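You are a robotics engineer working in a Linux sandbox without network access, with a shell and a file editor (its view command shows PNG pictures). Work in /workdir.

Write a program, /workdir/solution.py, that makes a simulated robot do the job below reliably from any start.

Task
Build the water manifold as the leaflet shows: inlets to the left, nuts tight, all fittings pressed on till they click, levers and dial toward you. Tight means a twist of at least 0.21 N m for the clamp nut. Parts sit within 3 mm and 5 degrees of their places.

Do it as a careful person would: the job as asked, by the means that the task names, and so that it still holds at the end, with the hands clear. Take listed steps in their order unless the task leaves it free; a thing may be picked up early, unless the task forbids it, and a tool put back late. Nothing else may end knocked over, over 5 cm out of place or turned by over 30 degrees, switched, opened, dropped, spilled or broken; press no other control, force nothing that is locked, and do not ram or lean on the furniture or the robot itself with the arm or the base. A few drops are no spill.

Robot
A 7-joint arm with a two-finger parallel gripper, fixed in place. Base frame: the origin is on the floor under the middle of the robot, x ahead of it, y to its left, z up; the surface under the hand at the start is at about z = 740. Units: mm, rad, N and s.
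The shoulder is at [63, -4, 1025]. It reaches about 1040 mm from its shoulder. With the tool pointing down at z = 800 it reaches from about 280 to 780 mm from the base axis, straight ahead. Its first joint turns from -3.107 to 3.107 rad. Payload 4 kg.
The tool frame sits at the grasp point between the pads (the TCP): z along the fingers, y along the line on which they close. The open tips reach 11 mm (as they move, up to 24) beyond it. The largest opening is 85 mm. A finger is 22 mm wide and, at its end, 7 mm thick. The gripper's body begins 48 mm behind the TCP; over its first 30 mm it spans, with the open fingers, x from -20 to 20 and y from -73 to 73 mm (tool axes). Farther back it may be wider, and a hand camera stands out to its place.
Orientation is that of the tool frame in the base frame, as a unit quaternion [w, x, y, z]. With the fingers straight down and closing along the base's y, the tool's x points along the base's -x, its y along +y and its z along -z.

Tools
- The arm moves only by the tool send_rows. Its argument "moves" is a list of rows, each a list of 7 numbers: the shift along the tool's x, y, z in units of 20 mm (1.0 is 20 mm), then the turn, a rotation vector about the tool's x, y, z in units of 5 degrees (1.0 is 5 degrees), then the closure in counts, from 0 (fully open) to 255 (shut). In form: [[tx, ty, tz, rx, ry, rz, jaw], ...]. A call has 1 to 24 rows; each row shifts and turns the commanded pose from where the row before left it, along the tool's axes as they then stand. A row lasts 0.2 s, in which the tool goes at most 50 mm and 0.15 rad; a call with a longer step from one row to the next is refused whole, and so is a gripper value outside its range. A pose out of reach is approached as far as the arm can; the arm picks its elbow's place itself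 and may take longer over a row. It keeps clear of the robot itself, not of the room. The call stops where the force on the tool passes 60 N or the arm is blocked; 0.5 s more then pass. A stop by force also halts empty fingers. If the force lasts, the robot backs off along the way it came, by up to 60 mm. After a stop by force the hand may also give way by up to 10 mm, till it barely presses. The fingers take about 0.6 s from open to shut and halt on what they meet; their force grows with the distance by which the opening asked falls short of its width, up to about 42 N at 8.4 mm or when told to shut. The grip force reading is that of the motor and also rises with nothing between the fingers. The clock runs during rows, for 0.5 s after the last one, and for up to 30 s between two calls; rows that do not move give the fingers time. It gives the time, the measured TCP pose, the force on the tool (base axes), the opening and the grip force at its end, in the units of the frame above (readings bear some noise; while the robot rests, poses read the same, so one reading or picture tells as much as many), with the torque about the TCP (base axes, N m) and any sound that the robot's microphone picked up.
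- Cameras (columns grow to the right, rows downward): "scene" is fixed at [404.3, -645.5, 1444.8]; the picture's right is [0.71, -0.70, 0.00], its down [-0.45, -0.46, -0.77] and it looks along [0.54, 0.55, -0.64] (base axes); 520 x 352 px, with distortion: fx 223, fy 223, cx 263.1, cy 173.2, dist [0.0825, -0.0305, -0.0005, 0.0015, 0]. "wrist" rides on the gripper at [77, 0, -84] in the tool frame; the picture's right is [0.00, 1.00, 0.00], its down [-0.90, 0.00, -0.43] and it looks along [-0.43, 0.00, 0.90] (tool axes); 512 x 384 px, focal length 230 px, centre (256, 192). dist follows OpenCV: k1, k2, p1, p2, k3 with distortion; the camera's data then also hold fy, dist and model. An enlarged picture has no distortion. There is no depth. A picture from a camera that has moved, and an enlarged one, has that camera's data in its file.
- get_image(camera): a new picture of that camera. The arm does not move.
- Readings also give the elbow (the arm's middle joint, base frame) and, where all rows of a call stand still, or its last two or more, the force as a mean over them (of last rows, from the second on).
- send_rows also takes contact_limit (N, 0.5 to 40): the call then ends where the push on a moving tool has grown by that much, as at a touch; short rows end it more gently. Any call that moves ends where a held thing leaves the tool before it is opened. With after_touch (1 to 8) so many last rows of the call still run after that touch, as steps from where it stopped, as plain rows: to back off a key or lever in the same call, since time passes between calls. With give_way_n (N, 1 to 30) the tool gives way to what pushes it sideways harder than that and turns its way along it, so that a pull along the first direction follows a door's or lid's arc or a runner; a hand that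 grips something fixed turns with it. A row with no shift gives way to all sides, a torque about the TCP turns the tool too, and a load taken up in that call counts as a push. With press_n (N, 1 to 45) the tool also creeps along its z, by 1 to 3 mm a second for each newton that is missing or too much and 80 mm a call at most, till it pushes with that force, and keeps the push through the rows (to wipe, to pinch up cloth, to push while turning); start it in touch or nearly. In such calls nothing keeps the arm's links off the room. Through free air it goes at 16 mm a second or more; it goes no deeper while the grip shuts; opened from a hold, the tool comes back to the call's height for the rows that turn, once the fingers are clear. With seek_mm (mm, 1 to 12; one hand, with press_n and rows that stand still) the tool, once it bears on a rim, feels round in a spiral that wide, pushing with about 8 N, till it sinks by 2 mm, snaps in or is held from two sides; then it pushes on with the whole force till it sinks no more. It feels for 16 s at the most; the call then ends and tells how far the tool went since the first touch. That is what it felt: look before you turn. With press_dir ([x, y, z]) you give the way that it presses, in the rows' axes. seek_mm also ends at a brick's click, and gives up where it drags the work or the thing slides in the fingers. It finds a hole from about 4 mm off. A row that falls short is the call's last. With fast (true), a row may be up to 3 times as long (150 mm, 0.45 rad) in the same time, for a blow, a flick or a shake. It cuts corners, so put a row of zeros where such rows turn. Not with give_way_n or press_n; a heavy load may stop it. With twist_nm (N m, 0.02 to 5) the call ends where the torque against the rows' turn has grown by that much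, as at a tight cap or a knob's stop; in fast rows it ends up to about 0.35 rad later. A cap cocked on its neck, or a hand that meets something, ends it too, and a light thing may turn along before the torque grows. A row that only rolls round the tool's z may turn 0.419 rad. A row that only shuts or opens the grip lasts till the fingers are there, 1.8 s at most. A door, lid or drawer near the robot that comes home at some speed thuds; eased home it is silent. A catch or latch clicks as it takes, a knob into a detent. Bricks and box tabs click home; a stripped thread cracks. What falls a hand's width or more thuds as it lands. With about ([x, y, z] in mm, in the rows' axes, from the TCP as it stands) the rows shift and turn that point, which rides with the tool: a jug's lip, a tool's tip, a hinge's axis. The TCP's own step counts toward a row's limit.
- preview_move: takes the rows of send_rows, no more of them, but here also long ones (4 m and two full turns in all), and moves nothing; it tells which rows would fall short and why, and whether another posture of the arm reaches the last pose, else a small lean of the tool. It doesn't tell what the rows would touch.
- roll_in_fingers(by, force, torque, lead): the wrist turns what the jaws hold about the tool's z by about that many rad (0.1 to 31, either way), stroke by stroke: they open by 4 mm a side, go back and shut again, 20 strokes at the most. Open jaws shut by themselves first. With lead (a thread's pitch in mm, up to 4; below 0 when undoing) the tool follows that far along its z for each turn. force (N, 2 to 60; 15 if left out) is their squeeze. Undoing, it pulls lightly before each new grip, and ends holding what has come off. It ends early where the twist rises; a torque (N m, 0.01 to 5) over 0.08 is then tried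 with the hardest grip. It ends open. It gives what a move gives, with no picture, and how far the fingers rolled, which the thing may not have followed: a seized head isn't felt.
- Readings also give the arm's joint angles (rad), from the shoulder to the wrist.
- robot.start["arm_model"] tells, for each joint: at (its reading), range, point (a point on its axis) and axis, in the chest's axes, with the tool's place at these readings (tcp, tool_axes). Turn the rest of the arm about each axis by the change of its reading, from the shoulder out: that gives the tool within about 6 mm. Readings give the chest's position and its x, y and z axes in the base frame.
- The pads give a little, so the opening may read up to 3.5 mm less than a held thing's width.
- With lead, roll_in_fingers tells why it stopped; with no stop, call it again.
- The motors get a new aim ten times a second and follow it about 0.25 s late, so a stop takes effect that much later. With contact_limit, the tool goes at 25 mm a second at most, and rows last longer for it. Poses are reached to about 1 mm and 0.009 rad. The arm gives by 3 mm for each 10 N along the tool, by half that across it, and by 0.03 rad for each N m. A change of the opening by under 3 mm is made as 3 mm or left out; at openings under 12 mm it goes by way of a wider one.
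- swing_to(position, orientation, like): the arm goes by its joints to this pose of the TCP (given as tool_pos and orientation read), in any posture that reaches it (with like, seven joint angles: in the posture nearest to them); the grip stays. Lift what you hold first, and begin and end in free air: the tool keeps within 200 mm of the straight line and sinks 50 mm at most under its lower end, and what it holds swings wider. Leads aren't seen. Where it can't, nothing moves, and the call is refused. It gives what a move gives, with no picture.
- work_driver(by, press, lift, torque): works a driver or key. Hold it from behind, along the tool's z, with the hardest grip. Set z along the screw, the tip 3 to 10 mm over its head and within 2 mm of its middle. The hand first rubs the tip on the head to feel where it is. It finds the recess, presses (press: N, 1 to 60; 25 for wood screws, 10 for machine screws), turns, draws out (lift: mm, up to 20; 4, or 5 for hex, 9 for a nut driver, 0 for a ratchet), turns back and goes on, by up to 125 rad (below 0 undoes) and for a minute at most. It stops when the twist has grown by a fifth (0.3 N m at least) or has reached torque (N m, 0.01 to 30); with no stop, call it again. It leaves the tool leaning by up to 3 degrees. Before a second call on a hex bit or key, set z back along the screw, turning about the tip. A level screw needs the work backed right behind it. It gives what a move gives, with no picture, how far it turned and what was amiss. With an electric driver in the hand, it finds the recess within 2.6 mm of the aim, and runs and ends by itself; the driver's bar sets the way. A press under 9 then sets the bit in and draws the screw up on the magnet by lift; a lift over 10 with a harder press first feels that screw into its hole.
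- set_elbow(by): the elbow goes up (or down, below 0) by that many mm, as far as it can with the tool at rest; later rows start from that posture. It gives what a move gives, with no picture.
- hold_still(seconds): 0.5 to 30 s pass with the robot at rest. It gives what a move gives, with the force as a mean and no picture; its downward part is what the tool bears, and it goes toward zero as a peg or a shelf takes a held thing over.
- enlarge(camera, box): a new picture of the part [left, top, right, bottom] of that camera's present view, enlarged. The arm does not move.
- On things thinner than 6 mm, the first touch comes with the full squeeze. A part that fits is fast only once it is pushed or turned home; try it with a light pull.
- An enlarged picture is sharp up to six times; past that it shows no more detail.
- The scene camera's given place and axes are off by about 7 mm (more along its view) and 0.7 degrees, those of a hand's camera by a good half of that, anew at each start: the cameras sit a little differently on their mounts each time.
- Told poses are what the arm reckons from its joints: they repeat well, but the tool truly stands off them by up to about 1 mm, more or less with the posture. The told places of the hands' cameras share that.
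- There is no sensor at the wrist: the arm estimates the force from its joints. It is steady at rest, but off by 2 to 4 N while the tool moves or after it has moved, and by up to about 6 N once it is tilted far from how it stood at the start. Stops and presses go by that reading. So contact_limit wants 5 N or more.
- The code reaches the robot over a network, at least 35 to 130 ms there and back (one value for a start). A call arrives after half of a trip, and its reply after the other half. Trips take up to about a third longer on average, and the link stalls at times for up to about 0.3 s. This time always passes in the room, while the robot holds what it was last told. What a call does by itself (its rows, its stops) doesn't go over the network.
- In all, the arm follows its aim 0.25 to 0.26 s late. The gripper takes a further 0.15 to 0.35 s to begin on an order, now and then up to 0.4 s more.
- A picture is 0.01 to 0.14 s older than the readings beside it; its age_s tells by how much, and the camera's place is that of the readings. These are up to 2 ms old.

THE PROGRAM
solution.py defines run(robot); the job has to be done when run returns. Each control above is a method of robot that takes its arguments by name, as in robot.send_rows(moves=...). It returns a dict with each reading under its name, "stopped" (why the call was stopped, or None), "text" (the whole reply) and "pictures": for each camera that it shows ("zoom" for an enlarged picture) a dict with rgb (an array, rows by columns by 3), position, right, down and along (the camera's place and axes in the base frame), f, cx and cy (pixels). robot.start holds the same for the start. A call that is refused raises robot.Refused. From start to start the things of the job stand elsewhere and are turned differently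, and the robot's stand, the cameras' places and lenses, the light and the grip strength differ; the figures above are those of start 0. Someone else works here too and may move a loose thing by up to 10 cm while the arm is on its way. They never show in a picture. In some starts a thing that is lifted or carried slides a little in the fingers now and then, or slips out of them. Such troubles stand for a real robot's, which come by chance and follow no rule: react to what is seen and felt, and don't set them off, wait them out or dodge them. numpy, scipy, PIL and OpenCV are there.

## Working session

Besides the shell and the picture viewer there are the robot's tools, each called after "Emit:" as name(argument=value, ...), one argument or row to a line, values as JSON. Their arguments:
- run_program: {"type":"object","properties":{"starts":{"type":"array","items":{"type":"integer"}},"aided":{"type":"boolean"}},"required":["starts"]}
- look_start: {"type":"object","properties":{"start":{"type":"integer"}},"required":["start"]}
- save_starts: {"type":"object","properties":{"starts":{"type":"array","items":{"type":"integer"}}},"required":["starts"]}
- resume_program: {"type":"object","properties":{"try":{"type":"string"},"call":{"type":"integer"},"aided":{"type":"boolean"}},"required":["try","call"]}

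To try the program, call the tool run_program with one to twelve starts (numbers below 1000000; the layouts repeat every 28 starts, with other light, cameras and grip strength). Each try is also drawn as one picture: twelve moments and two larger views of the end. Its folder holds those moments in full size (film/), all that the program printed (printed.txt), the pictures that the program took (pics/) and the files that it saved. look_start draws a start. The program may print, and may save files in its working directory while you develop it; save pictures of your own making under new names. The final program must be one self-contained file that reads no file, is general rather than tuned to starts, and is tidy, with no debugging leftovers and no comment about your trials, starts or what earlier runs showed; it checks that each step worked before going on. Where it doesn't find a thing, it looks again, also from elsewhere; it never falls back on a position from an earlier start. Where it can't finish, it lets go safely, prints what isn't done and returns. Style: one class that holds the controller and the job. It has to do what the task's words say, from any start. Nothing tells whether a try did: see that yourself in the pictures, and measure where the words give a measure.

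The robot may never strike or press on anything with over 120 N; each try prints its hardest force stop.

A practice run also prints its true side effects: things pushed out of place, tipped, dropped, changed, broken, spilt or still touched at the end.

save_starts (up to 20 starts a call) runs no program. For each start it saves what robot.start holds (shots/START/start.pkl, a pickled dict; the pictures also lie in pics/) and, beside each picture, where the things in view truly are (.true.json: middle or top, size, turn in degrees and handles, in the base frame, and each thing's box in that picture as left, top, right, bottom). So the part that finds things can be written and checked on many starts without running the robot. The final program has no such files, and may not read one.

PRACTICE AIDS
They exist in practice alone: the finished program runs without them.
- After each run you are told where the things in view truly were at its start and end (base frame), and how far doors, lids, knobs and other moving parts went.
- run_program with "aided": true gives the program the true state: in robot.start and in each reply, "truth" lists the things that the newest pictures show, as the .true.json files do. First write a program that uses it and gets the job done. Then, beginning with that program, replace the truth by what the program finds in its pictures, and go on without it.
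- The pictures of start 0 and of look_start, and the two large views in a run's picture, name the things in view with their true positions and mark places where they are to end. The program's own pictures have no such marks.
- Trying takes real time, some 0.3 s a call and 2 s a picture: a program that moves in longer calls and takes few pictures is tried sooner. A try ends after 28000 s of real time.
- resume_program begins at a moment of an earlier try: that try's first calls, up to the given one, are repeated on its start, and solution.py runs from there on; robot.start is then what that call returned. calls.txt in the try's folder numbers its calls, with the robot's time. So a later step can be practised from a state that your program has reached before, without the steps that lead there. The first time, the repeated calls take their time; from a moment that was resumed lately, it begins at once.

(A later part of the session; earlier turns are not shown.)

```bash
cd /workdir; sed -n 860,1282p dev/main.py
```

```text
                if all(self.burden(shift(*offset) @ hand, 14, 28, thing) < self.bearable() for offset in (0 * Z, *way)):
                    return Record(thing=thing, hold=Record(hand=hand, width=14, opening=28), seat=None, spot=None,
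                                  end=poses[-1], way=way)
        return None

    def plans_for(self, parts, step):
        """Plans, or None, that bring one of some parts nearer to its seat; the shortest ways first."""
        for thing in parts:
            yield self.direct(thing, thing.pose, step)
        for thing in parts:
            if thing.kind.long and self.rests_of(thing.kind, thing.pose)[0][2, :3] @ thing.pose[2, :3] < 0.95:
                yield self.staged(thing, thing.pose, as_it_lies(thing.kind, thing.pose))
            if not upright(thing.pose):
                yield self.righting(thing, thing.pose)
                yield self.staged(thing, thing.pose, UPRIGHT, partial(self.ready, thing, step))
        for thing in parts:
            for rest in self.rests_of(thing.kind, thing.pose)[:2]:
                yield self.staged(thing, thing.pose, rest, partial(self.ready, thing, step))
        for thing, rest in product(parts, step.kind.rests):
            if rest[2, 2] > thing.pose[2, 2] + 0.5:
                yield self.staged(thing, thing.pose, rest)
        for thing in parts:
            if not self.within_reach(thing, thing.pose):
                yield self.raking(thing, partial(self.within_reach, thing))
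                yield self.towing(thing)
            elif thing.kind.long and upright(thing.pose):
                yield self.raking(thing, partial(self.ready, thing, step))

    def clearings(self, thing, step):
        """Plans, or None, that take away the loose things that hinder work on a part; the worst first."""
        everything = self.things
        near = [other for other in everything if other.loose and other is not thing
                and np.linalg.norm(other.cloud - thing.middle, axis=1).min() < 150 + thing.kind.form.radius]
        self.things = [other for other in everything if not any(other is hindrance for hindrance in near)]
        plan = near and next(filter(None, self.plans_for([thing], step)), None)
        self.things = everything
        if plan:
            form, back = hand_form(plan.hold.opening, plan.hold.opening), inverse(plan.hold.hand)
            for other in sorted(near, key=lambda other: distance(form, apply(back, other.cloud)).min()):
                yield self.staged(other, other.pose, self.rests_of(other.kind, other.pose)[0], shun=thing)

    def hemmed(self, thing, pose):
        """Tells whether a thing would be hard to get at beside the finished manifold."""
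        everything, board = self.things, self.named("board")[0]
        if np.any(np.abs(apply(inverse(board.pose), pose[:3, 3])[:2]) > np.add(BOARD_HALF, 110)):
            return False
        self.things = everything + [self.thing_at(step.kind, self.named(step.base)[0].pose @ step.seat)
                                    for step in STEPS if step.base != "board"]
        reached = self.within_reach(thing, pose)
        self.things = everything
        return not reached

    def precautions(self, step):
        """Plans, or None, that take loose parts away from the board before the fittings on it are in the way."""
        for thing in self.things if step.base != "board" and len(self.used) < 6 else ():
            if thing.loose and self.hemmed(thing, thing.pose):
                for rest in (UPRIGHT, *self.rests_of(thing.kind, thing.pose)[:2]):
                    yield self.staged(thing, thing.pose, rest, lambda pose: not self.hemmed(thing, pose))

    def plan(self, step):
        """What to do next toward a step: put a part in, stand one up, fetch one or clear the way to one."""
        parts = sorted(self.loose(step.kind), key=lambda thing: np.linalg.norm(thing.middle - self.pose[:3, 3]))
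        shifts = (self.staged(thing, thing.pose, self.rests_of(thing.kind, thing.pose)[0]) for thing in parts)
        clearings = (self.clearings(thing, step) for thing in parts)
        options = chain(self.precautions(step), self.plans_for(parts, step), *clearings, shifts)
        plan = next(filter(None, options), None)
        if plan is not None:
            plan.pose = plan.thing.pose
            return plan
        self.doubts += 1
        if self.doubts > 2:
            raise RuntimeError(f"no {step.kind.name} can be taken from where it lies")
        for thing in parts:
            self.lose(thing)
        raise InterruptedError

    def kept(self, plan):
        """A plan, adjusted to where its thing has been seen since, or None if it no longer fits."""
        thing, hold = plan.thing, plan.hold
        middle, yaw = apply(plan.pose, thing.kind.form.middle), untwist(thing.pose @ inverse(plan.pose))[5]
        hand = shift(*thing.middle[:2]) @ turn(Z, yaw) @ shift(*-middle[:2]) @ hold.hand
        if (not any(thing is other for other in self.things) or np.linalg.norm(thing.middle - middle) > 5
                or self.burden(hand, hold.width, hold.opening, thing) > 2 * self.bearable()):
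            return None
        plan.pose, hold.hand = thing.pose, hand
        return plan

    # ------------------------------------------------------------ handling

    def reach_in(self, hold):
        """Brings the open fingers down to a hold."""
        self.set_jaw(hold.opening)
        self.move(hold.hand @ shift(0, 0, -45), within=0.6)
        self.touch(hold.hand, limit=8, stride=5)
        if self.off(hold.hand) < 4:
            self.touch(hold.hand, limit=8)
        if self.off(hold.hand) > 3:
            LOG("BLOCKED", untwist(inverse(hold.hand) @ self.pose))  #D
            self.blocked.append(hold.hand)
            raise InterruptedError

    def pick(self, thing, hold):
        self.reach_in(hold)
        self.set_jaw(0)
        LOG("pick", thing.kind.name, self.opening, untwist(inverse(hold.hand) @ self.pose))  #D
        if not hold.least < self.opening < hold.width + 3.5:
            self.blocked.append(hold.hand)
            self.set_jaw(hold.opening)
            raise InterruptedError
        grasp = inverse(self.pose) @ thing.pose
        centre = apply(grasp, hold.centre)
        across = max([*grasp[:3, :3].T, *-grasp[:3, :3].T], key=lambda axis: axis[1])
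        if thing.kind.long and self.opening < 29:
            grasp = shift(*centre) @ turn(np.cross(across, Y), np.degrees(1)) @ shift(*-centre) @ grasp
        self.held, self.hold, self.grasp = thing, hold, shift(0, -centre[1], 0) @ grasp
        self.move(shift(0, 0, 25) @ self.pose, stride=12)

    def let_go(self, opening):
        """Opens the fingers and backs off to where the camera sees the thing."""
        thing, self.held = self.held, None
        self.place(thing, self.pose @ self.grasp)
        self.set_jaw(opening)
        hover = self.hover(self.pose)
        self.move(self.pose @ shift(0, 0, -40), stride=15)
        self.move(hover)

    def put_down(self, spot, anyhow=False):
        thing = self.held
        self.used.append(spot[:3, 3])
        self.travel(shift(0, 0, 42) @ self.setting(spot, self.grasp, self.hold))
        self.measure_grasp(self.look_at(thing.kind, self.pose @ self.grasp)[-1:])
        hand = self.setting(spot, self.grasp, self.hold)
        if self.burden(hand, self.hold.width, self.hold.opening, thing) == np.inf and not anyhow:
            raise InterruptedError
        self.move(shift(0, 0, 22) @ hand, within=1.0)
        rest = self.force
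        self.touch(shift(0, 0, 4) @ hand, limit=6, stride=5)
        if self.off(hand) > 7 and not anyhow:
            raise InterruptedError
        self.touch(shift(0, 0, -0.7) @ hand, limit=6, stride=1.5)
        LOG("down", untwist(self.pose @ inverse(hand))[3:], self.pose[:3, 3] - hand[:3, 3], self.force - rest)  #D
        self.relax(rest)
        self.let_go(self.hold.opening)
        self.place(thing, spot)

    def put_aside(self):
        """Sets what the hand holds down on a free spot, in whichever way it can."""
        thing = self.held
        spots = list(islice(self.spots(thing, thing.middle), 20))
        for rest in self.rests_of(thing.kind, self.pose @ self.grasp):
            for spot in self.set_downs(thing, self.grasp, self.hold, rest, spots):
                return self.put_down(spot, anyhow=True)
        self.put_down(thing.pose, anyhow=True)

    def shove(self, plan):
        """Moves a thing on the table with the fingertips, without lifting it."""
        hand = plan.hold.hand
        self.reach_in(plan.hold)
        self.set_jaw(plan.hold.width)
        for offset in plan.way:
            self.touch(shift(*offset) @ hand, limit=15, stride=5)
        self.set_jaw(plan.hold.opening)
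        self.place(plan.thing, shift(*(self.pose[:3, 3] - hand[:3, 3] - plan.way[-1])[:2]) @ plan.end)
        hover = self.hover(self.pose)
        self.move(shift(*(-4 * unit((plan.way[-1] - plan.way[0]) * (1, 1, 0)) + 20 * Z)) @ self.pose, stride=12)
        self.move(hover)

    def aim(self, step, seat):
        """Measures the held part and what takes it in the same pictures. Gives the hand's pose with the part home."""
        base, thing = self.named(step.base)[0], self.held
        views = self.look_at(thing.kind, self.pose @ self.grasp, base.pose @ seat)
        self.measure_grasp(views[-1:])
        pose, found = self.fit(base.kind, base.pose, views, SEATED, (3, 1.5, 1), base,
                               shift(*apply(base.pose, seat[:3, 3])))
        LOG("aim", step.kind.name, (pose @ seat)[:3, 3], (pose @ seat - base.pose @ seat)[:3, 3], found)  #D
        hand = (pose if found > 0.4 else base.pose) @ seat @ inverse(self.grasp)
        if hand[2, 2] > -0.98 or self.burden(hand, self.hold.width, round(self.hold.width + 8), thing) == np.inf:
            raise InterruptedError
        return hand

    def wiggle(self, reach):
        """Presses lightly and circles, so that what rests on a rim finds its way in."""
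        angles = np.linspace(0, 4 * np.pi, 24)
        radii = reach * np.minimum(1, np.minimum(0.4 * angles, 2 * angles[::-1]))
        way = np.zeros((24, 7))
        way[:, [0, 1, 5]] = radii[:, None] * np.c_[np.cos(angles) / 20, np.sin(angles) / 20, np.sin(1.5 * angles) / 15]
        self.send(np.diff(way, axis=0) + self.jaw * np.eye(7)[6], press_n=9)

    def enter(self, step, seat):
        """Lowers the held part into or onto its seat till it meets resistance.

        Gives the hand's pose with the part home, and the force reading from before the touch."""
        hand = self.named(step.base)[0].pose @ seat @ inverse(self.grasp)
        self.travel(shift(0, 0, step.entry + 60) @ hand)
        fitting = step.base != "board"
        needed = 2.0 if fitting or step.kind.name == "nut" else step.entry - 3.0
        for dx, dy in ((0, 0), (0, 0), (-1, 0), (0, 1), (0, -1), (1, 0), (-1, 1), (1, -1), (-1, -1), (1, 1)):
            self.move(shift(0, 0, step.entry + (55 if fitting else 12)) @ hand, stride=20, within=1.0)
            hand = self.aim(step, seat) @ shift(dx, dy)
            self.move(shift(0, 0, step.entry + 9) @ hand, stride=15, within=1.0)
            self.move(shift(0, 0, step.entry + 3) @ hand, stride=10, within=0.3)
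            rest = self.force
            self.touch(shift(0, 0, -2.5) @ hand, limit=12 if fitting else 7, stride=2)
            for reach in () if fitting else (1.5, 2.5, 3.5):
                if self.pose[2, 3] > hand[2, 3] + step.entry - needed:
                    LOG("wiggle", reach, hand[2, 3] + step.entry - self.pose[2, 3], untwist(inverse(hand) @ self.pose))  #D
                    self.wiggle(reach)
            depth = hand[2, 3] + step.entry - self.pose[2, 3]
            LOG("enter", step.kind.name, (dx, dy), depth, step.entry, self.pose[:2, 3] - hand[:2, 3], self.force - rest)  #D
            if depth > needed:
                return hand, rest
            self.move(shift(0, 0, depth + 6) @ self.pose, stride=8)
        raise InterruptedError

    def press(self, hand, rest, pivot, loads):
        """Pushes a fitting on, ever harder, and rocks it about its socket, till it clicks."""
        for most in loads:
            for _ in range(20):
                load = self.force - rest
                if self.clicked or load[2] > most:
                    break
                if self.pose[2, 3] < hand[2, 3] - 5:
                    return
                self.nudge((*(0.7 * (hand[:2, 3] - self.pose[:2, 3]) + 0.2 * load[:2]), -2.5))
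            for axis in (3, 4, 5):
                LOG("press", most, axis, self.pose[2, 3] - hand[2, 3], self.force - rest, self.clicked)  #D
                if self.clicked:
                    return
                sway = np.outer((1, 1, 0, -1, -1, -1, -1, 0, 1, 1, 0), np.eye(6)[axis] / 5)
                self.send(np.c_[sway, np.full(len(sway), self.jaw)], about=[0, 0, float(pivot)])

    def push_on(self, hand, rest):
        """Presses the held fitting home and lets it go."""
        thing, opening = self.held, round(self.hold.width + 8)
        home = hand @ self.grasp
        by_friction = thing.kind.name == "cap"
        self.press(hand, rest, self.grasp[2, 3] - 6, (24,) if by_friction else (26, 34, 42, 48))
        thing.loose = not self.clicked
        self.relax(rest)
        if not self.clicked and not by_friction:
            self.move(shift(0, 0, SOCKET_DEPTH + 30) @ hand, stride=4)
            raise InterruptedError
        self.let_go(opening)
        if not self.clicked:
            height = thing.kind.form.corners[:, 2].max()
            hand = hand_at(apply(home, (0, 0, height + fingertip(0))), heading(hand[:3, 0]))
            self.set_jaw(0)
            self.move(shift(0, 0, SOCKET_DEPTH + 3) @ hand, within=0.5)
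            rest = self.force
            self.touch(hand, stride=2)
            self.press(hand, rest, fingertip(0) + height - 6, (30, 40, 48))
            thing.loose = not self.clicked
            self.relax(rest)
            self.move(shift(0, 0, HOVER) @ hand)
        self.place(thing, home)

    def tighten(self, hand, rest):
        """Runs the held nut down its stud till it is tight."""
        self.relax(rest, keep=2)
        thing, self.held = self.held, None
        home, wrist = hand @ self.grasp, self.joints[6]
        for _ in range(5):
            reply = self.call("roll_in_fingers", by=31, lead=THREAD_LEAD, torque=NUT_TORQUE)
            LOG("roll", self.pose[2, 3] - hand[2, 3], reply["stopped"], reply["fingers rolled"])  #D
            if "torque" in (reply["stopped"] or ""):
                thing.loose = False
                break
        self.jaw = float(np.clip(3 * (85 - self.opening), 0, 255))
        self.place(thing, home)
        self.move(shift(0, 0, 25) @ self.pose, stride=12)
        self.move(shift(0, 0, HOVER - 25) @ self.pose)
        self.move(*(self.pose @ turn(Z, np.degrees(self.joints[6] - wrist) * part) for part in (0.5, 1)))

    def inspect(self, thing, step, seat):
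        """Looks at a part that was put in. Gives its shift and turn from its seat, or None if it isn't there."""
        base = self.named(step.base)[0]
        views = self.look_at(thing.kind, thing.pose)
        seen, _ = self.fit(base.kind, base.pose, views, SEATED, (2, 1), base, shift(*apply(base.pose, seat[:3, 3])))
        spread = (2, 2, 2, 0.5, 0.5, 1, 0.01) if thing.kind.long else ON_SPIGOT
        turns = (0,) if thing.kind.long or thing.kind.name == "cap" else (0, 10, -10, 20, -20, 30, -30, 45, -45)
        fits = [self.fit(thing.kind, seen @ seat @ turn(Z, yaw), views[-1:], spread, skip=thing) for yaw in turns]
        pose, found = max(fits, key=lambda fit: fit[1])
        error = inverse(seen @ seat) @ pose
        LOG("inspect", thing.kind.name, untwist(error), found)  #D
        if found < 0.4:
            return None
        self.place(thing, base.pose @ seat @ error)
        return untwist(error)

    def true_up(self, thing, step, within):
        """Turns a valve on its spigot till its lever is within so many degrees of facing the robot."""
        for _ in range(4):
            error = self.inspect(thing, step, step.seat)
            hold = next(self.holds(thing, thing.pose), None)
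            if error is None or hold is None or abs(error[5]) < within:
                return
            self.set_jaw(hold.opening)
            self.travel(self.hover(hold.hand))
            self.move(hold.hand @ shift(0, 0, -45), within=0.6)
            self.touch(hold.hand @ shift(0, 0, -1), limit=8, stride=5)
            self.set_jaw(0)
            self.move(self.pose @ turn(Z, error[5]))
            self.set_jaw(hold.opening)
            self.move(self.pose @ shift(0, 0, -HOVER), stride=20)

    def put_in(self, step, seat):
        """Puts the held part in, makes it fast and checks that it sits as it should."""
        thing, self.clicked = self.held, False
        self.entries += 1
        hand, rest = self.enter(step, seat)
        if step.base != "board":
            self.push_on(hand, rest)
        elif thing.kind.name == "nut":
            self.tighten(hand, rest)
        else:
            self.relax(rest)
            self.let_go(round(self.hold.width + 8))
        if "valve" in thing.kind.name and not thing.loose:
            self.true_up(thing, step, 2.2)
            return
        error = self.inspect(thing, step, seat)
        if thing.kind.long and error is not None and np.abs(error[:3]).max() < 2.8 and np.abs(error[3:]).max() < 3:
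            thing.loose = False
            self.place(thing, self.named(step.base)[0].pose @ seat @ twist(error * (1, 1, 0, 0, 0, 1)))

    def seated(self, step):
        """The part that a step has put in, or None."""
        home = apply(self.named(step.base)[0].pose, step.seat[:3, 3])
        return next((thing for thing in self.named(step.kind.name)
                     if not thing.loose and np.linalg.norm(thing.pose[:3, 3] - home) < 20), None)

    def advance(self, step):
        """Does the next thing toward a step. Tells whether the step was found done."""
        if self.seated(step):
            return True
        if self.entries > 4:
            raise RuntimeError(f"the {step.kind.name} does not go in")
        plan = None
        for attempt in range(6):
            self.seek(step.kind)
            plan = attempt > 1 and self.kept(plan) or self.plan(step)
            hover = self.hover(plan.hold.hand)
            DEV.plan(self, plan)  #D
            if self.still and plan.thing.seen is self.plain and self.off(hover) < 15:
                break
            if self.off(hover) > 10:
                self.set_jaw(max(self.opening, plan.hold.opening))
                self.travel(hover)
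            self.watch(plan.thing)
        else:
            raise InterruptedError
        if plan.seat is None and plan.spot is None:
            self.shove(plan)
        else:
            self.pick(plan.thing, plan.hold)
            DEV.drop(self, step, plan)  #D
            if plan.seat is None:
                self.put_down(plan.spot)
            else:
                self.put_in(step, plan.seat)
        return False

    def back_away(self):
        """Gets the hand out from among the things after a move went wrong."""
        if self.pose[2, 3] < self.table + 150:
            way = shift(0, 0, 60) @ self.pose if self.held else self.pose @ shift(0, 0, -70)
            with suppress(InterruptedError):
                self.move(way, stride=15)

    def persist(self, action, times):
        """Repeats an action till it tells of success, and backs away whenever it goes wrong."""
        for _ in range(times):
            try:
                if self.held:
                    self.put_aside()
                if action():
                    return True
            except (InterruptedError, self.robot.Refused):
                DEV.trouble()  #D
                self.back_away()
        return False

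    def do_step(self, step):
        self.used, self.blocked, self.doubts, self.entries = [], [], 0, 0
        if not self.persist(partial(self.advance, step), 24):
            raise RuntimeError(f"the {step.kind.name} would not go in")

    def review(self):
        """Takes a last look at each lever, as the valves turn freely on their spigots."""
        for step in STEPS:
            valve = self.seated(step)
            if valve and "valve" in step.kind.name:
                self.travel(hand_at(apply(valve.pose, (0, 0, 60 + HOVER)), heading(valve.pose[:3, 0]) - 90))
                self.true_up(valve, step, 3.0)
        return True

    def withdraw(self):
        self.travel(turn(Z, 15) @ hand_at((480, 0, SURVEY_HEIGHT), 0, 25))
        return True

    def build(self):
        done = 0
        try:
            if not self.persist(self.take_stock, 3):
                raise RuntimeError("the table could not be surveyed")
            for step in STEPS:
                DEV.step(self, [s is step for s in STEPS].index(True))  #D
                if DEV.stress and DEV.tolerant(self, step): continue  #D
                self.do_step(step)
                done += 1
            self.persist(self.review, 2)
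        except RuntimeError as trouble:
            DEV.trouble()  #D
            print(f"Not finished: {trouble}. Still to be put in:", ", ".join(step.kind.name for step in STEPS[done:]))
        if not self.persist(self.withdraw, 3) and self.held:
            with suppress(InterruptedError, self.robot.Refused):
                self.touch(shift(0, 0, self.table - self.pose[2, 3]) @ self.pose, stride=15)
                self.let_go(self.hold.opening)


def run(robot):
    ManifoldBuilder(robot).build()
    DEV.end()  #D
```

```bash
cd /workdir; cat dev/parts.py dev/find.py
```

```text
# ---------------------------------------------------------------- the things of the job

PITCH = 44.0            # between the spigots of a bar
SPIGOT_TOP = 45.0       # over the underside of a bar
SOCKET_DEPTH = 16.0     # of a fitting that has clicked home
BOARD_HALF = (75, 180)
BOARD_TOP = 10.0        # this and the next four: over the table
SADDLE_FLOOR = 23.8
POST_TOP = 45.5
STRAP_SEAT = 49.8
STUD_TOP = 75.0
UPRIGHT = np.eye(4)


def board_solids():
    solids = [block("wood", (-75, 75), (-180, 180), (0, BOARD_TOP))]
    for side in (1, -1):
        at, wide = shift(0, 150 * side), (-10, 10)
        across = at @ turn(X, 90)
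        middle = [(-26, 23.3), (26, 23.3), (26, 42), (24, POST_TOP), (-24, POST_TOP), (-26, 42)]
        solids += [block("black", (-70, 70), wide, (BOARD_TOP, 23.3), at), prism("black", middle, *wide, at=across),
                   rod("steel", 4, POST_TOP, STUD_TOP, at=at)]
        for end in (1, -1):
            post = np.array([(54, 23.3), (70, 23.3), (70, POST_TOP), (56, POST_TOP), (54, 42)]) * (end, 1)
            solids += [prism("black", post, *wide, at=across),
                       rod("steel", 2.8, POST_TOP, 58.5, at=at @ shift(62 * end), sides=16),
                       rod("steel", 3.6, BOARD_TOP, 10.8, at=shift(66 * end, 171 * side), sides=16)]
    return solids


def spigot_at(index):
    """The top of a bar's spigot, counted from the inlet."""
    return shift(0, (2.5 - index) * PITCH, SPIGOT_TOP)


def bar_solids(colour):
    inlet = shift(0, 0, 13) @ turn(X, -90)
    solids = [block(colour, (-12.5, 12.5), (-168, 168), (0, 25.6)), rod("brass", 11.4, 168, 176, at=inlet, sides=6),
              rod("brass", 8.7, 176, 194, at=inlet)]
    solids += [block(colour, (-16, 16), (133.3 * end, 138.5 * end), (0.5, 25.5)) for end in (1, -1)]
    for at in map(spigot_at, range(6)):
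        solids += [rod("red" if colour == "red" else "copper", 7.3, -19.4, -1, at=at),
                   rod("copper", 7.3, -1, 0, 0.87, at), rod("black", 5.5, 0, 0.1, at=at)]
    return solids


# A bar with its row of spigots filled in.
BAR_BULK = shape([block("none", (-12, 12), (-168, 168), (0, 25)), block("none", (-7, 7), (-118, 118), (0, SPIGOT_TOP))])


def valve_solids(colour):
    return [rod(colour, 12.5, 0, 15.8), rod("brass", 12.5, 15.8, 18.8), rod(colour, 12.5, 18.8, 35.7),
            rod(colour, 12.5, 35.7, 38, 0.83), rod(colour, 5, 38, 41), rod("brass", 6.4, 41, 53),
            rod("brass", 6.4, 53, 58, 0.85), rod("brass", 4.2, 11, 18.8, at=shift(0, 0, 29) @ turn(Y, -90)),
            block(colour, (-24.6, -18.8), (-4.3, 4.3), (17.7, 40.1))]


def gauge_solids():
    dial = shift(0, 0, 47) @ turn(Y, -90)
    return [rod("black", 12.4, 0, 21), rod("brass", 6, 21, 28, sides=6), rod("black", 20, -8.7, 8.7, at=dial),
            rod("white", 17, 8.7, 8.75, at=dial)]


def strap_solids():
    holes = [rod("hole", radius, 10, 10.05, at=shift(x)) for x, radius in ((0, 4.7), (62, 3.6), (-62, 3.6))]
    return [block("steel", (-72, 72), (-11, 11), (0, 10))] + holes


def nut_solids():
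    section = [turn(Z, 60 * k)[:2, :2] @ (14.3, side) for k in range(6) for side in (-6, 6)]
    return [prism("black", section, 0, 18)]


def cap_solids():
    return [rod("white", 12.5, 0, 23.7), rod("white", 12.5, 23.7, 26, 0.84), rod("hole", 7.5, -0.05, 0)]


def leaflet_solids():
    return [block("paper", (0, 3), (-210, 210), (0, 297), at=turn(Y, 24))]


def cloud_of(form, spacing):
    """Points that cover a shape: its edges, and its faces as seen from the six sides."""
    lengths = np.linalg.norm(form.ends[:, 1] - form.ends[:, 0], axis=1)
    points = [np.linspace(*ends, int(length / spacing) + 2) for ends, length in zip(form.ends, lengths)]
    low, high = form.corners.min(0), form.corners.max(0)
    for axis in range(3):
        lines = [np.arange(low[k], high[k], spacing) if k != axis else [form.middle[k]] for k in range(3)]
        sheet = np.stack(np.meshgrid(*lines), -1).reshape(-1, 3)
        for eye in form.middle + 1e4 * np.outer((1, -1), np.eye(3)[axis]):
            hit, depth = cast(form, eye, sheet - eye)
            points.append(eye + (sheet - eye)[hit >= 0] * depth[hit >= 0, None])
    points = np.vstack(points)
    return points[np.unique(np.round(points / (0.7 * spacing)), axis=0, return_index=True)[1]]


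def pinch(centre, axis, width, depths, around=False, final=False, cost=0.0, give=3.5):
    """A place for the pads. They close along the axis, or anywhere around it, to the width less at most the give.
    depths: how far the tips go past the centre, at least and at most. By a final pinch the thing can be put in."""
    return Record(centre=centre, axis=axis, width=width, depths=depths, around=around, final=final, cost=cost,
                  least=width - give)


def lying(height, middle, pitch, roll):
    """A fitting on its side, its top toward x."""
    return shift(0, 0, height) @ turn(Y, pitch) @ turn(Z, roll) @ shift(0, 0, -middle)


def kind_of(name, solids, keys, pinches=(), usual=(UPRIGHT,), upset=(), period=360, count=1, spacing=3.0, berth=0.0,
            needs=1.05, ends=()):
    """What is known of one kind of thing.

    keys weigh the paints that give it away, and needs is the rating at which it counts as found; usual and upset are
    the ways in which it rests as laid out and after a fall; berth is the extra room that the hand leaves it; ends are
    pinches by which it can be towed but not lifted.
    """
    form = shape(solids)
    return Record(name=name, form=form, keys=keys, pinches=pinches, usual=usual, rests=[*usual, *upset], period=period,
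                  count=count, cloud=cloud_of(form, spacing), berth=berth, needs=needs, ends=ends,
                  long=form.radius > 60)


def bar_kind(colour):
    pinches = [pinch((0, y, 13), X, 25.5, (-3, depth), final=True, cost=abs(y) / 8 + (9 - depth) / 6)
               for y in (0, 25, -25) for depth in (9, 4, -1)]
    pinches += [pinch((0, y, 12.8), Z, 25.6, (-4, depth), cost=2 + abs(y) / 15 + (9 - depth) / 6)
                for y in (0, PITCH, -PITCH) for depth in (9, 2, -4)]
    pinches += [pinch((0, y, 12.8), Y, 35, (2, depth), around=True, cost=4 + abs(y) / 15 + (9 - depth) / 4, give=13)
                for y in (0, 3, -3, PITCH, -PITCH) for depth in (9, 5, 2)]
    pinches += [pinch((0, y, 39.5), Y, 14.6, (2, 6), cost=5) for y in (PITCH / 2, -PITCH / 2)]
    return kind_of(f"{colour} bar", bar_solids(colour), {colour: 0.55, "brass": 0.15}, pinches,
                   upset=[lying(14.5, 13, 90, roll) for roll in (0, 180)], needs=1.0)


def valve_kind(colour, count):
    pinches = [pinch((0, 0, 50), Z, 13, (10.5, 10.5), around=True, final=True),
               pinch((0, 0, 52.5), Z, 13, (4, 7), around=True), pinch((0, 0, 50), Z, 13, (1, 2), around=True, cost=2),
               pinch((0, 0, 4), Z, 25, (4, 9), around=True, cost=1),
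               pinch((0, 0, 4), Z, 25, (1, 1), around=True, cost=4),
               pinch((0, 0, 29), Z, 58, (2, 9), cost=-1), pinch((0, 0, 29), Z, 58, (-2, -1), cost=3)]
    usual = [lying(12.5, 29, 90, roll) for roll in (108.5, -108.5)]
    return kind_of(f"{colour} valve", valve_solids(colour), {colour: 0.5, "brass": 0.2}, pinches, usual, [UPRIGHT],
                   count=count)


KINDS = {kind.name: kind for kind in (
    kind_of("board", board_solids(), dict(wood=0.55, black=0.2), period=180, spacing=4.0, needs=0.9),
    bar_kind("red"),
    bar_kind("blue"),
    kind_of("leaflet", leaflet_solids(), {}, spacing=12.0, berth=12.0),
    valve_kind("red", 4),
    valve_kind("blue", 5),
    kind_of("gauge", gauge_solids(), dict(black=0.55, brass=0.1), usual=[lying(11.3, 33.5, 94.4, 180)],
            upset=[lying(11.3, 33.5, 94.4, 0), UPRIGHT], pinches=[
        pinch((0, 0, 40), X, 17.4, (17.5, 17.5), final=True), pinch((0, 0, 47), X, 40, (-2, 6), around=True),
        pinch((0, 0, 10), Z, 24.8, (2, 5), around=True, cost=2), pinch((0, 0, 33.5), Z, 67, (-2, 8), cost=2)]),
    kind_of("nut", nut_solids(), dict(black=0.55), period=60, count=2, upset=[lying(15.5, 9, 90, 0)], pinches=[
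        pinch((0, 0, 9), Z, 31, (-3, 3), around=True, final=True),
        pinch((0, 0, 12), Z, 31, (0, 1), around=True, cost=1), pinch((0, 0, 9), Z, 18, (-4, 5), cost=3)]),
    kind_of("cap", cap_solids(), dict(white=0.4), period=10, count=2,
            upset=[lying(12.5, 13, 90, 0), lying(13, 13, 180, 0)], pinches=[
        pinch((0, 0, 13), Z, 25, (1, 5), around=True, final=True), pinch((0, 0, 13), Z, 26, (-2, 5), cost=3)]),
    kind_of("strap", strap_solids(), dict(hole=0.35), period=180, count=2, pinches=[
        pinch((x, 0, 5), Y, 22, (-7, 3.5), final=True, cost=abs(x) / 10) for x in (0, 12, -12, 20, -20)],
            ends=[pinch((x, 0, 5), Y, 22, (-7, 3.5)) for x in (45, -45, 62, -62)]),
)}


def step_of(name, base, seat, entry):
    """One part of the build: its seat on the thing that takes it, and how far above the seat the two first meet."""
    return Record(kind=KINDS[name], base=base, seat=seat, entry=entry)


def fittings(name, bar, spigots):
    return [step_of(name, bar, spigot_at(index) @ shift(0, 0, -SOCKET_DEPTH), SOCKET_DEPTH) for index in spigots]


# The leaflet's steps. On the board x points away from the robot and y to its left.
STEPS = [step_of("red bar", "board", shift(40, 0, SADDLE_FLOOR), POST_TOP - SADDLE_FLOOR),
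         step_of("blue bar", "board", shift(-40, 0, SADDLE_FLOOR), POST_TOP - SADDLE_FLOOR),
         *(step_of("strap", "board", shift(0, y, STRAP_SEAT), STUD_TOP - STRAP_SEAT) for y in (150, -150)),
         *(step_of("nut", "board", shift(0, y, STRAP_SEAT + 10), STUD_TOP - STRAP_SEAT - 10) for y in (150, -150)),
         *fittings("red valve", "red bar", (0, 1, 3, 4)),
         *fittings("cap", "red bar", (2, 5)),
         *fittings("blue valve", "blue bar", (0, 1, 2, 4, 5)),
         *fittings("gauge", "blue bar", (3,))]


@lru_cache(maxsize=None)
def hand_form(inner, opening):
    """The room that the hand takes as it comes along its z, with what the pads sweep from the opening down to inner."""
    tip, half, rear = fingertip(opening), opening / 2, -200
    swing = heading((half - 4.9, tip + 32.3)) - heading((37.6, 43.3))
    out, up = (30.6, -83.4) + turn(Z, swing)[:2, :2] @ (31.5, -3.8)
    link = [(half + 2, tip - 6), (half + 7, tip - 6), (half + 30, tip - 46), (half + 32.5, tip - 51), (out + 5, up + 5),
            (out + 7, up), (out + 7, rear), (half + 2, rear)]
    link = np.array(link)[ConvexHull(link).vertices]
    solids = [rod("black", 47, -330, -92, sides=8), block("black", (-62, -20), (-21, 21), (rear, -85)),
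              block("black", (20, 104), (-16, 16), (rear, -77)), block("black", (40, 80), (-46, 46), (rear, -138)),
              block("black", (-20, 20), (-half - 20, half + 20), (-92, -48))]
    for side in (1, -1):
        solids += [block("black", (-11, 11), (side * inner / 2, side * (half + 7.3)), (tip - 38, fingertip(inner))),
                   prism("black", link * (side, 1), -13, 13, at=turn(Z, 90) @ turn(X, 90)),
                   block("black", (-20, 20), (side * (half + 2), side * (half + 16)), (-48, tip - 38))]
    return shape(solids)


def upright(pose):
    return pose[2, 2] > 0.95


def as_it_lies(kind, pose):
    """A way of resting on the table, if only for a moment, that keeps the attitude of a pose."""
    attitude = shift(*-pose[:3, 3]) @ pose
    return shift(0, 0, -apply(attitude, kind.form.corners)[:, 2].min()) @ attitude


def holds_of(pinches, pose, lowest, final=False):
    """The ways in which the hand could take a thing from above, with the fingertips no lower than a height."""
    for grip in pinches:
        if final and not (grip.final and upright(pose)):
            continue
        centre, axis = apply(pose, grip.centre), pose[:3, :3] @ grip.axis
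        if grip.around and abs(axis[2]) > 0.9:
            yaws = [(heading(pose[:3, 1]) + 90 + a, 0.5 * abs(np.sin(np.radians(a)))) for a in range(0, 360, 15)]
        elif grip.around or abs(axis[2]) < 0.2:
            yaws = [(heading(axis) + a + (0 if grip.around else 90), 0.0) for a in (0, 180)]
        else:
            continue
        for lean in (0,) if final else (0, 15, -15, 25, -25, 35, -35, 45, 55):
            room = (centre[2] - lowest - 11 * abs(np.sin(np.radians(lean)))) / np.cos(np.radians(lean))
            if room >= grip.depths[0]:
                onward = shift(0, 0, min(room, grip.depths[1]) - fingertip(grip.width))
                for yaw, askew in yaws:
                    hand = hand_at(centre, yaw, lean) @ onward
                    for spare, cost in ((15, 0.0), (7, 1.0)):
                        yield Record(hand=hand, width=grip.width, opening=min(round(grip.width + spare), 85),
                                     least=grip.least, centre=grip.centre, cost=grip.cost + askew + cost)


# ---------------------------------------------------------------- finding things on the table

def likeness(chart, paint):
    """How much each cell of a chart looks like a paint, from 0 to 1."""
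    light, colour, cell = chart.tones[..., 0], chart.tones[..., 1:], chart.cell
    strength = np.linalg.norm(colour, axis=2)
    grey = np.clip((0.09 - strength) / 0.04, 0, 1)
    if paint == "black":
        dark = np.clip((-0.4 - light) / 0.3, 0, 1) * np.clip((0.16 - strength) / 0.06, 0, 1)
        wide = cv2.morphologyEx((dark > 0.5).astype(np.uint8), cv2.MORPH_OPEN, np.ones((int(52 / cell),) * 2))
        return dark * (cv2.dilate(wide, np.ones((int(40 / cell),) * 2)) == 0)
    if paint == "hole":
        return np.clip((ndimage.grey_closing(light, int(13 / cell) | 1) - light - 0.15) / 0.3, 0, 1)
    if paint == "paper":
        busy = cv2.blur(np.linalg.norm(chart.edges, axis=2), (int(30 / cell),) * 2)
        white = cv2.blur(np.clip(light / 0.12, 0, 1) * grey, (int(30 / cell),) * 2)
        return np.clip((busy - 0.15) / 0.15, 0, 1) * np.clip(white / 0.3, 0, 1)
    if paint == "white":
        coarse = cv2.resize(light, None, fx=cell / 8, fy=cell / 8, interpolation=cv2.INTER_AREA)
        around = cv2.resize(ndimage.median_filter(coarse, 9), light.shape[::-1])
        return np.clip((light - around - 0.02) / 0.1, 0, 1) * grey
    wanted = TONES[PAINT[paint], 1:]
    along = colour @ unit(wanted)
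    vivid = np.clip(along / np.linalg.norm(wanted) / 0.25 - 0.8, 0, 1)
    return vivid * np.clip((along / (strength + 1e-6) - 0.84) / 0.08, 0, 1)


def grain(tones):
    """Two maps that hold the direction of edges as a doubled angle; faint edges count less."""
    weighed = tones * np.float32((0.5, 1, 1))
    dx, dy = (cv2.Sobel(weighed, cv2.CV_32F, *order, ksize=1, scale=0.5) for order in ((1, 0), (0, 1)))
    xx, yy, xy = (cv2.transform(term, np.ones((1, 3))) for term in (dx * dx, dy * dy, dx * dy))
    total = xx + yy + 0.015 ** 2
    return cv2.merge([(xx - yy) / total, 2 * xy / total])


def chart_of(views, middle, half, cell=2.0):
    """Lays pictures flat on a level rectangle round a point; each cell comes from the one that shows it best."""
    xs, ys = (np.arange(middle[k] - half[k], middle[k] + half[k], cell) for k in (0, 1))
    points = np.stack(np.meshgrid(xs, ys, [middle[2]]), -1)[:, :, 0]
    cells = points.shape[:2]
    chart = Record(points=points, cell=cell, tones=np.zeros((*cells, 3), np.float32), paints={},
                   edges=np.zeros((*cells, 2), np.float32), source=np.full(cells, -1),
                   eyes=[view.pose[:3, 3] for view in views])
    best = np.zeros(cells)
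    for index, view in enumerate(views):
        local = apply(inverse(view.pose), points)
        worth = shown(view, local) * view.f * (view.pose[2, 3] - middle[2]) ** 2 / np.linalg.norm(local, axis=2) ** 3
        better = worth > best
        if better.any():
            blur = 0.4 * cell * np.median(view.f / local[better, 2])
            tones = sample(cv2.GaussianBlur(view.tones, (0, 0), blur), project(view, local))
            chart.tones[better], chart.edges[better] = tones[better], grain(tones)[better]
            best[better], chart.source[better] = worth[better], index
    chart.free = chart.source >= 0
    return chart


def flatten(corners, eye, corner, cell):
    """Where points fall on a chart as seen from an eye, in sixteenths of a cell."""
    flat = eye[:2] + (corners - eye)[:, :2] * (eye[2] - corner[2]) / np.maximum(eye[2] - corners[:, 2:], 20)
    return np.round((flat - corner[:2]) / cell * 16).astype(np.int32)


def cover(chart, solids, pose):
    """Strikes the cells that a known thing takes up off a chart."""
    for index, eye in enumerate(chart.eyes):
        mask = np.zeros(chart.free.shape, np.uint8)
        for _, corners in solids:
            hull = cv2.convexHull(flatten(apply(pose, corners), eye, chart.points[0, 0], chart.cell))
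            cv2.fillConvexPoly(mask, hull, 1, cv2.LINE_8, 4)
        chart.free &= (cv2.dilate(mask, np.ones((5, 5))) == 0) | (chart.source != index)


def sketch(form, pose, eye, corner, size, cell):
    """Paints a shape as a chart would show it from an eye. Gives the paints and their tones."""
    paints, shade = np.zeros((size, size), np.uint8), np.zeros((size, size), np.float32)
    solids = [(paint, apply(pose, corners)) for paint, corners in form.solids]
    solids.sort(key=lambda solid: (round(solid[1][:, 2].mean()), -np.linalg.norm(solid[1].mean(0) - eye)))
    for paint, corners in solids:
        marks = flatten(corners, eye, corner, cell)
        hull = cv2.convexHull(marks)
        cv2.fillConvexPoly(paints, hull, paint, cv2.LINE_8, 4)
        cv2.fillConvexPoly(shade, hull, -0.3, cv2.LINE_8, 4)
        axis = corners[len(corners) // 2:].mean(0) - corners[:len(corners) // 2].mean(0)
        if axis[2] > 0.95 * np.linalg.norm(axis):
            cv2.fillConvexPoly(shade, marks[len(marks) // 2:], 0.3, cv2.LINE_8, 4)
    tones = TONES.astype(np.float32)[paints]
    tones[..., 0] += shade
    return paints, tones


def template_of(kind, paints, tones, cell):
    """Weights that rate a piece of a chart: the key paints inside and not round them, and edges along the outline."""
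    layers, ring = [], np.ones((2 * int(np.ceil(5 / cell)) + 1,) * 2, np.uint8)
    for paint, weight in kind.keys.items():
        inside = (paints == PAINT[paint]).astype(np.uint8)
        around = cv2.dilate(inside, ring) - inside
        layers.append(weight * (inside / max(inside.sum(), 1) - 0.7 * around / max(around.sum(), 1)))
    edges = grain(cv2.GaussianBlur(tones, (0, 0), 0.5))
    edges *= (1 - sum(kind.keys.values())) / max(np.linalg.norm(edges, axis=2).sum(), 1)
    return np.dstack(layers + [edges]).astype(np.float32)


def search(chart, kind, rests, floor, allowed, most):
    """Allowed places of a chart where a thing seems to rest on a floor in one of some ways: (score, pose)."""
    for paint in kind.keys:
        if paint not in chart.paints:
            chart.paints[paint] = likeness(chart, paint).astype(np.float32)
    thin = max(1, round(kind.form.radius / 45 / chart.cell))
    features = np.dstack([chart.paints[paint] for paint in kind.keys] + [chart.edges]) * chart.free[..., None]
    features = cv2.blur(features, (thin | 1,) * 2)[::thin, ::thin]
    cell, points, source = chart.cell * thin, chart.points[::thin, ::thin], chart.source[::thin, ::thin]
    rim = int((np.linalg.norm(kind.form.corners, axis=1).max() + 12) / cell)
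    size, window = 2 * rim + 1, (rim // 2 | 1,) * 2
    pieces = sliding_window_view(np.pad(features, ((rim, rim), (rim, rim), (0, 0))), (size, size, features.shape[2]))

    def templates(poses, at, eye):
        corner = at - (rim * cell, rim * cell, 0)
        drawn = (sketch(kind.form, shift(*at[:2], floor) @ pose, eye, corner, size, cell) for pose in poses)
        return np.array([template_of(kind, paints, tones, cell) for paints, tones in drawn])

    def rate(cells, bank):
        flat, batches = bank.reshape(len(bank), -1).T, np.array_split(cells, len(cells) // 100 + 1)
        return np.vstack([pieces[batch[:, 0], batch[:, 1]].reshape(len(batch), len(flat)) @ flat for batch in batches])

    step, trials = min(12.0, np.degrees(2 * cell / kind.form.radius)), []
    for rest in rests:
        period = kind.period if abs(rest[2, 2]) > 0.9 else 360
        trials += [turn(Z, yaw) @ rest for yaw in np.linspace(0, period, int(np.ceil(period / step)), endpoint=False)]
    bank = templates(trials, points[0, 0], points[0, 0] + 450 * Z)
    usual = cv2.blur((bank[-1, ..., 0] > 0).astype(np.float32), window)[rim, rim]
    hopeful = allowed[::thin, ::thin] & (source >= 0) & (cv2.blur(features[..., 0], window) > 0.3 * usual)
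    cells = np.argwhere(hopeful)
    cells = cells[cells.sum(1) % 2 == 0]
    scores, found = rate(cells, bank), []
    rough = scores.max(1)
    while len(found) < most and np.any(rough > 0.2):
        peak = np.argmax(rough)
        rough[np.linalg.norm(cells - cells[peak], axis=1) < max(22, 0.3 * kind.form.radius) / cell] = 0
        likely, at = [trials[index] for index in np.argsort(-scores[peak])[:14]], tuple(cells[peak])
        near = np.clip(cells[peak] + np.argwhere(np.ones((11, 11))) - 5, 0, np.array(hopeful.shape) - 1)
        exact = rate(near, templates(likely, points[at], chart.eyes[source[at]]))
        where, which = np.unravel_index(np.argmax(exact), exact.shape)
        found.append((float(exact.max()), shift(*points[tuple(near[where])][:2], floor) @ likely[which]))
    return found


def search_leaflet(chart, floor, allowed):
    """Rough poses of the leaflet: the straight near edge of the largest patch of printed paper."""
    paper = ((likeness(chart, "paper") > 0.5) & chart.free & allowed).astype(np.uint8)
    for operation, width in ((cv2.MORPH_OPEN, 10), (cv2.MORPH_CLOSE, 70), (cv2.MORPH_OPEN, 50)):
        disc = cv2.getStructuringElement(cv2.MORPH_ELLIPSE, (int(width / chart.cell) | 1,) * 2)
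        paper = cv2.morphologyEx(paper, operation, disc)
    count, labels, sizes, _ = cv2.connectedComponentsWithStats(paper)
    found = []
    for label in 1 + np.argsort(-sizes[1:count, cv2.CC_STAT_AREA])[:2]:
        points, edges = chart.points[labels == label], []
        for yaw in heading(points.mean(0)) + np.arange(-60, 61):
            depth, along, _ = (points @ turn(Z, yaw)[:3, :3]).T
            for front in np.percentile(depth, (0.5, 2, 5)):
                step = np.sum(np.sign(depth - front) * (np.abs(depth - front) < 14))
                edges.append((step, yaw, front, np.percentile(along[depth < front + 45], (1, 99)).mean()))
        _, yaw, front, along = max(edges)
        share = len(points) / sizes[1:count, cv2.CC_STAT_AREA].max()
        score = 0.7 * min(1.0, max(edges)[0] * chart.cell ** 2 / (14 * 380)) * share ** 0.25
        if score > 0.3:
            found += [(score, turn(Z, yaw) @ shift(front + 4, along + aside, floor)) for aside in range(-72, 73, 18)]
    return found
```

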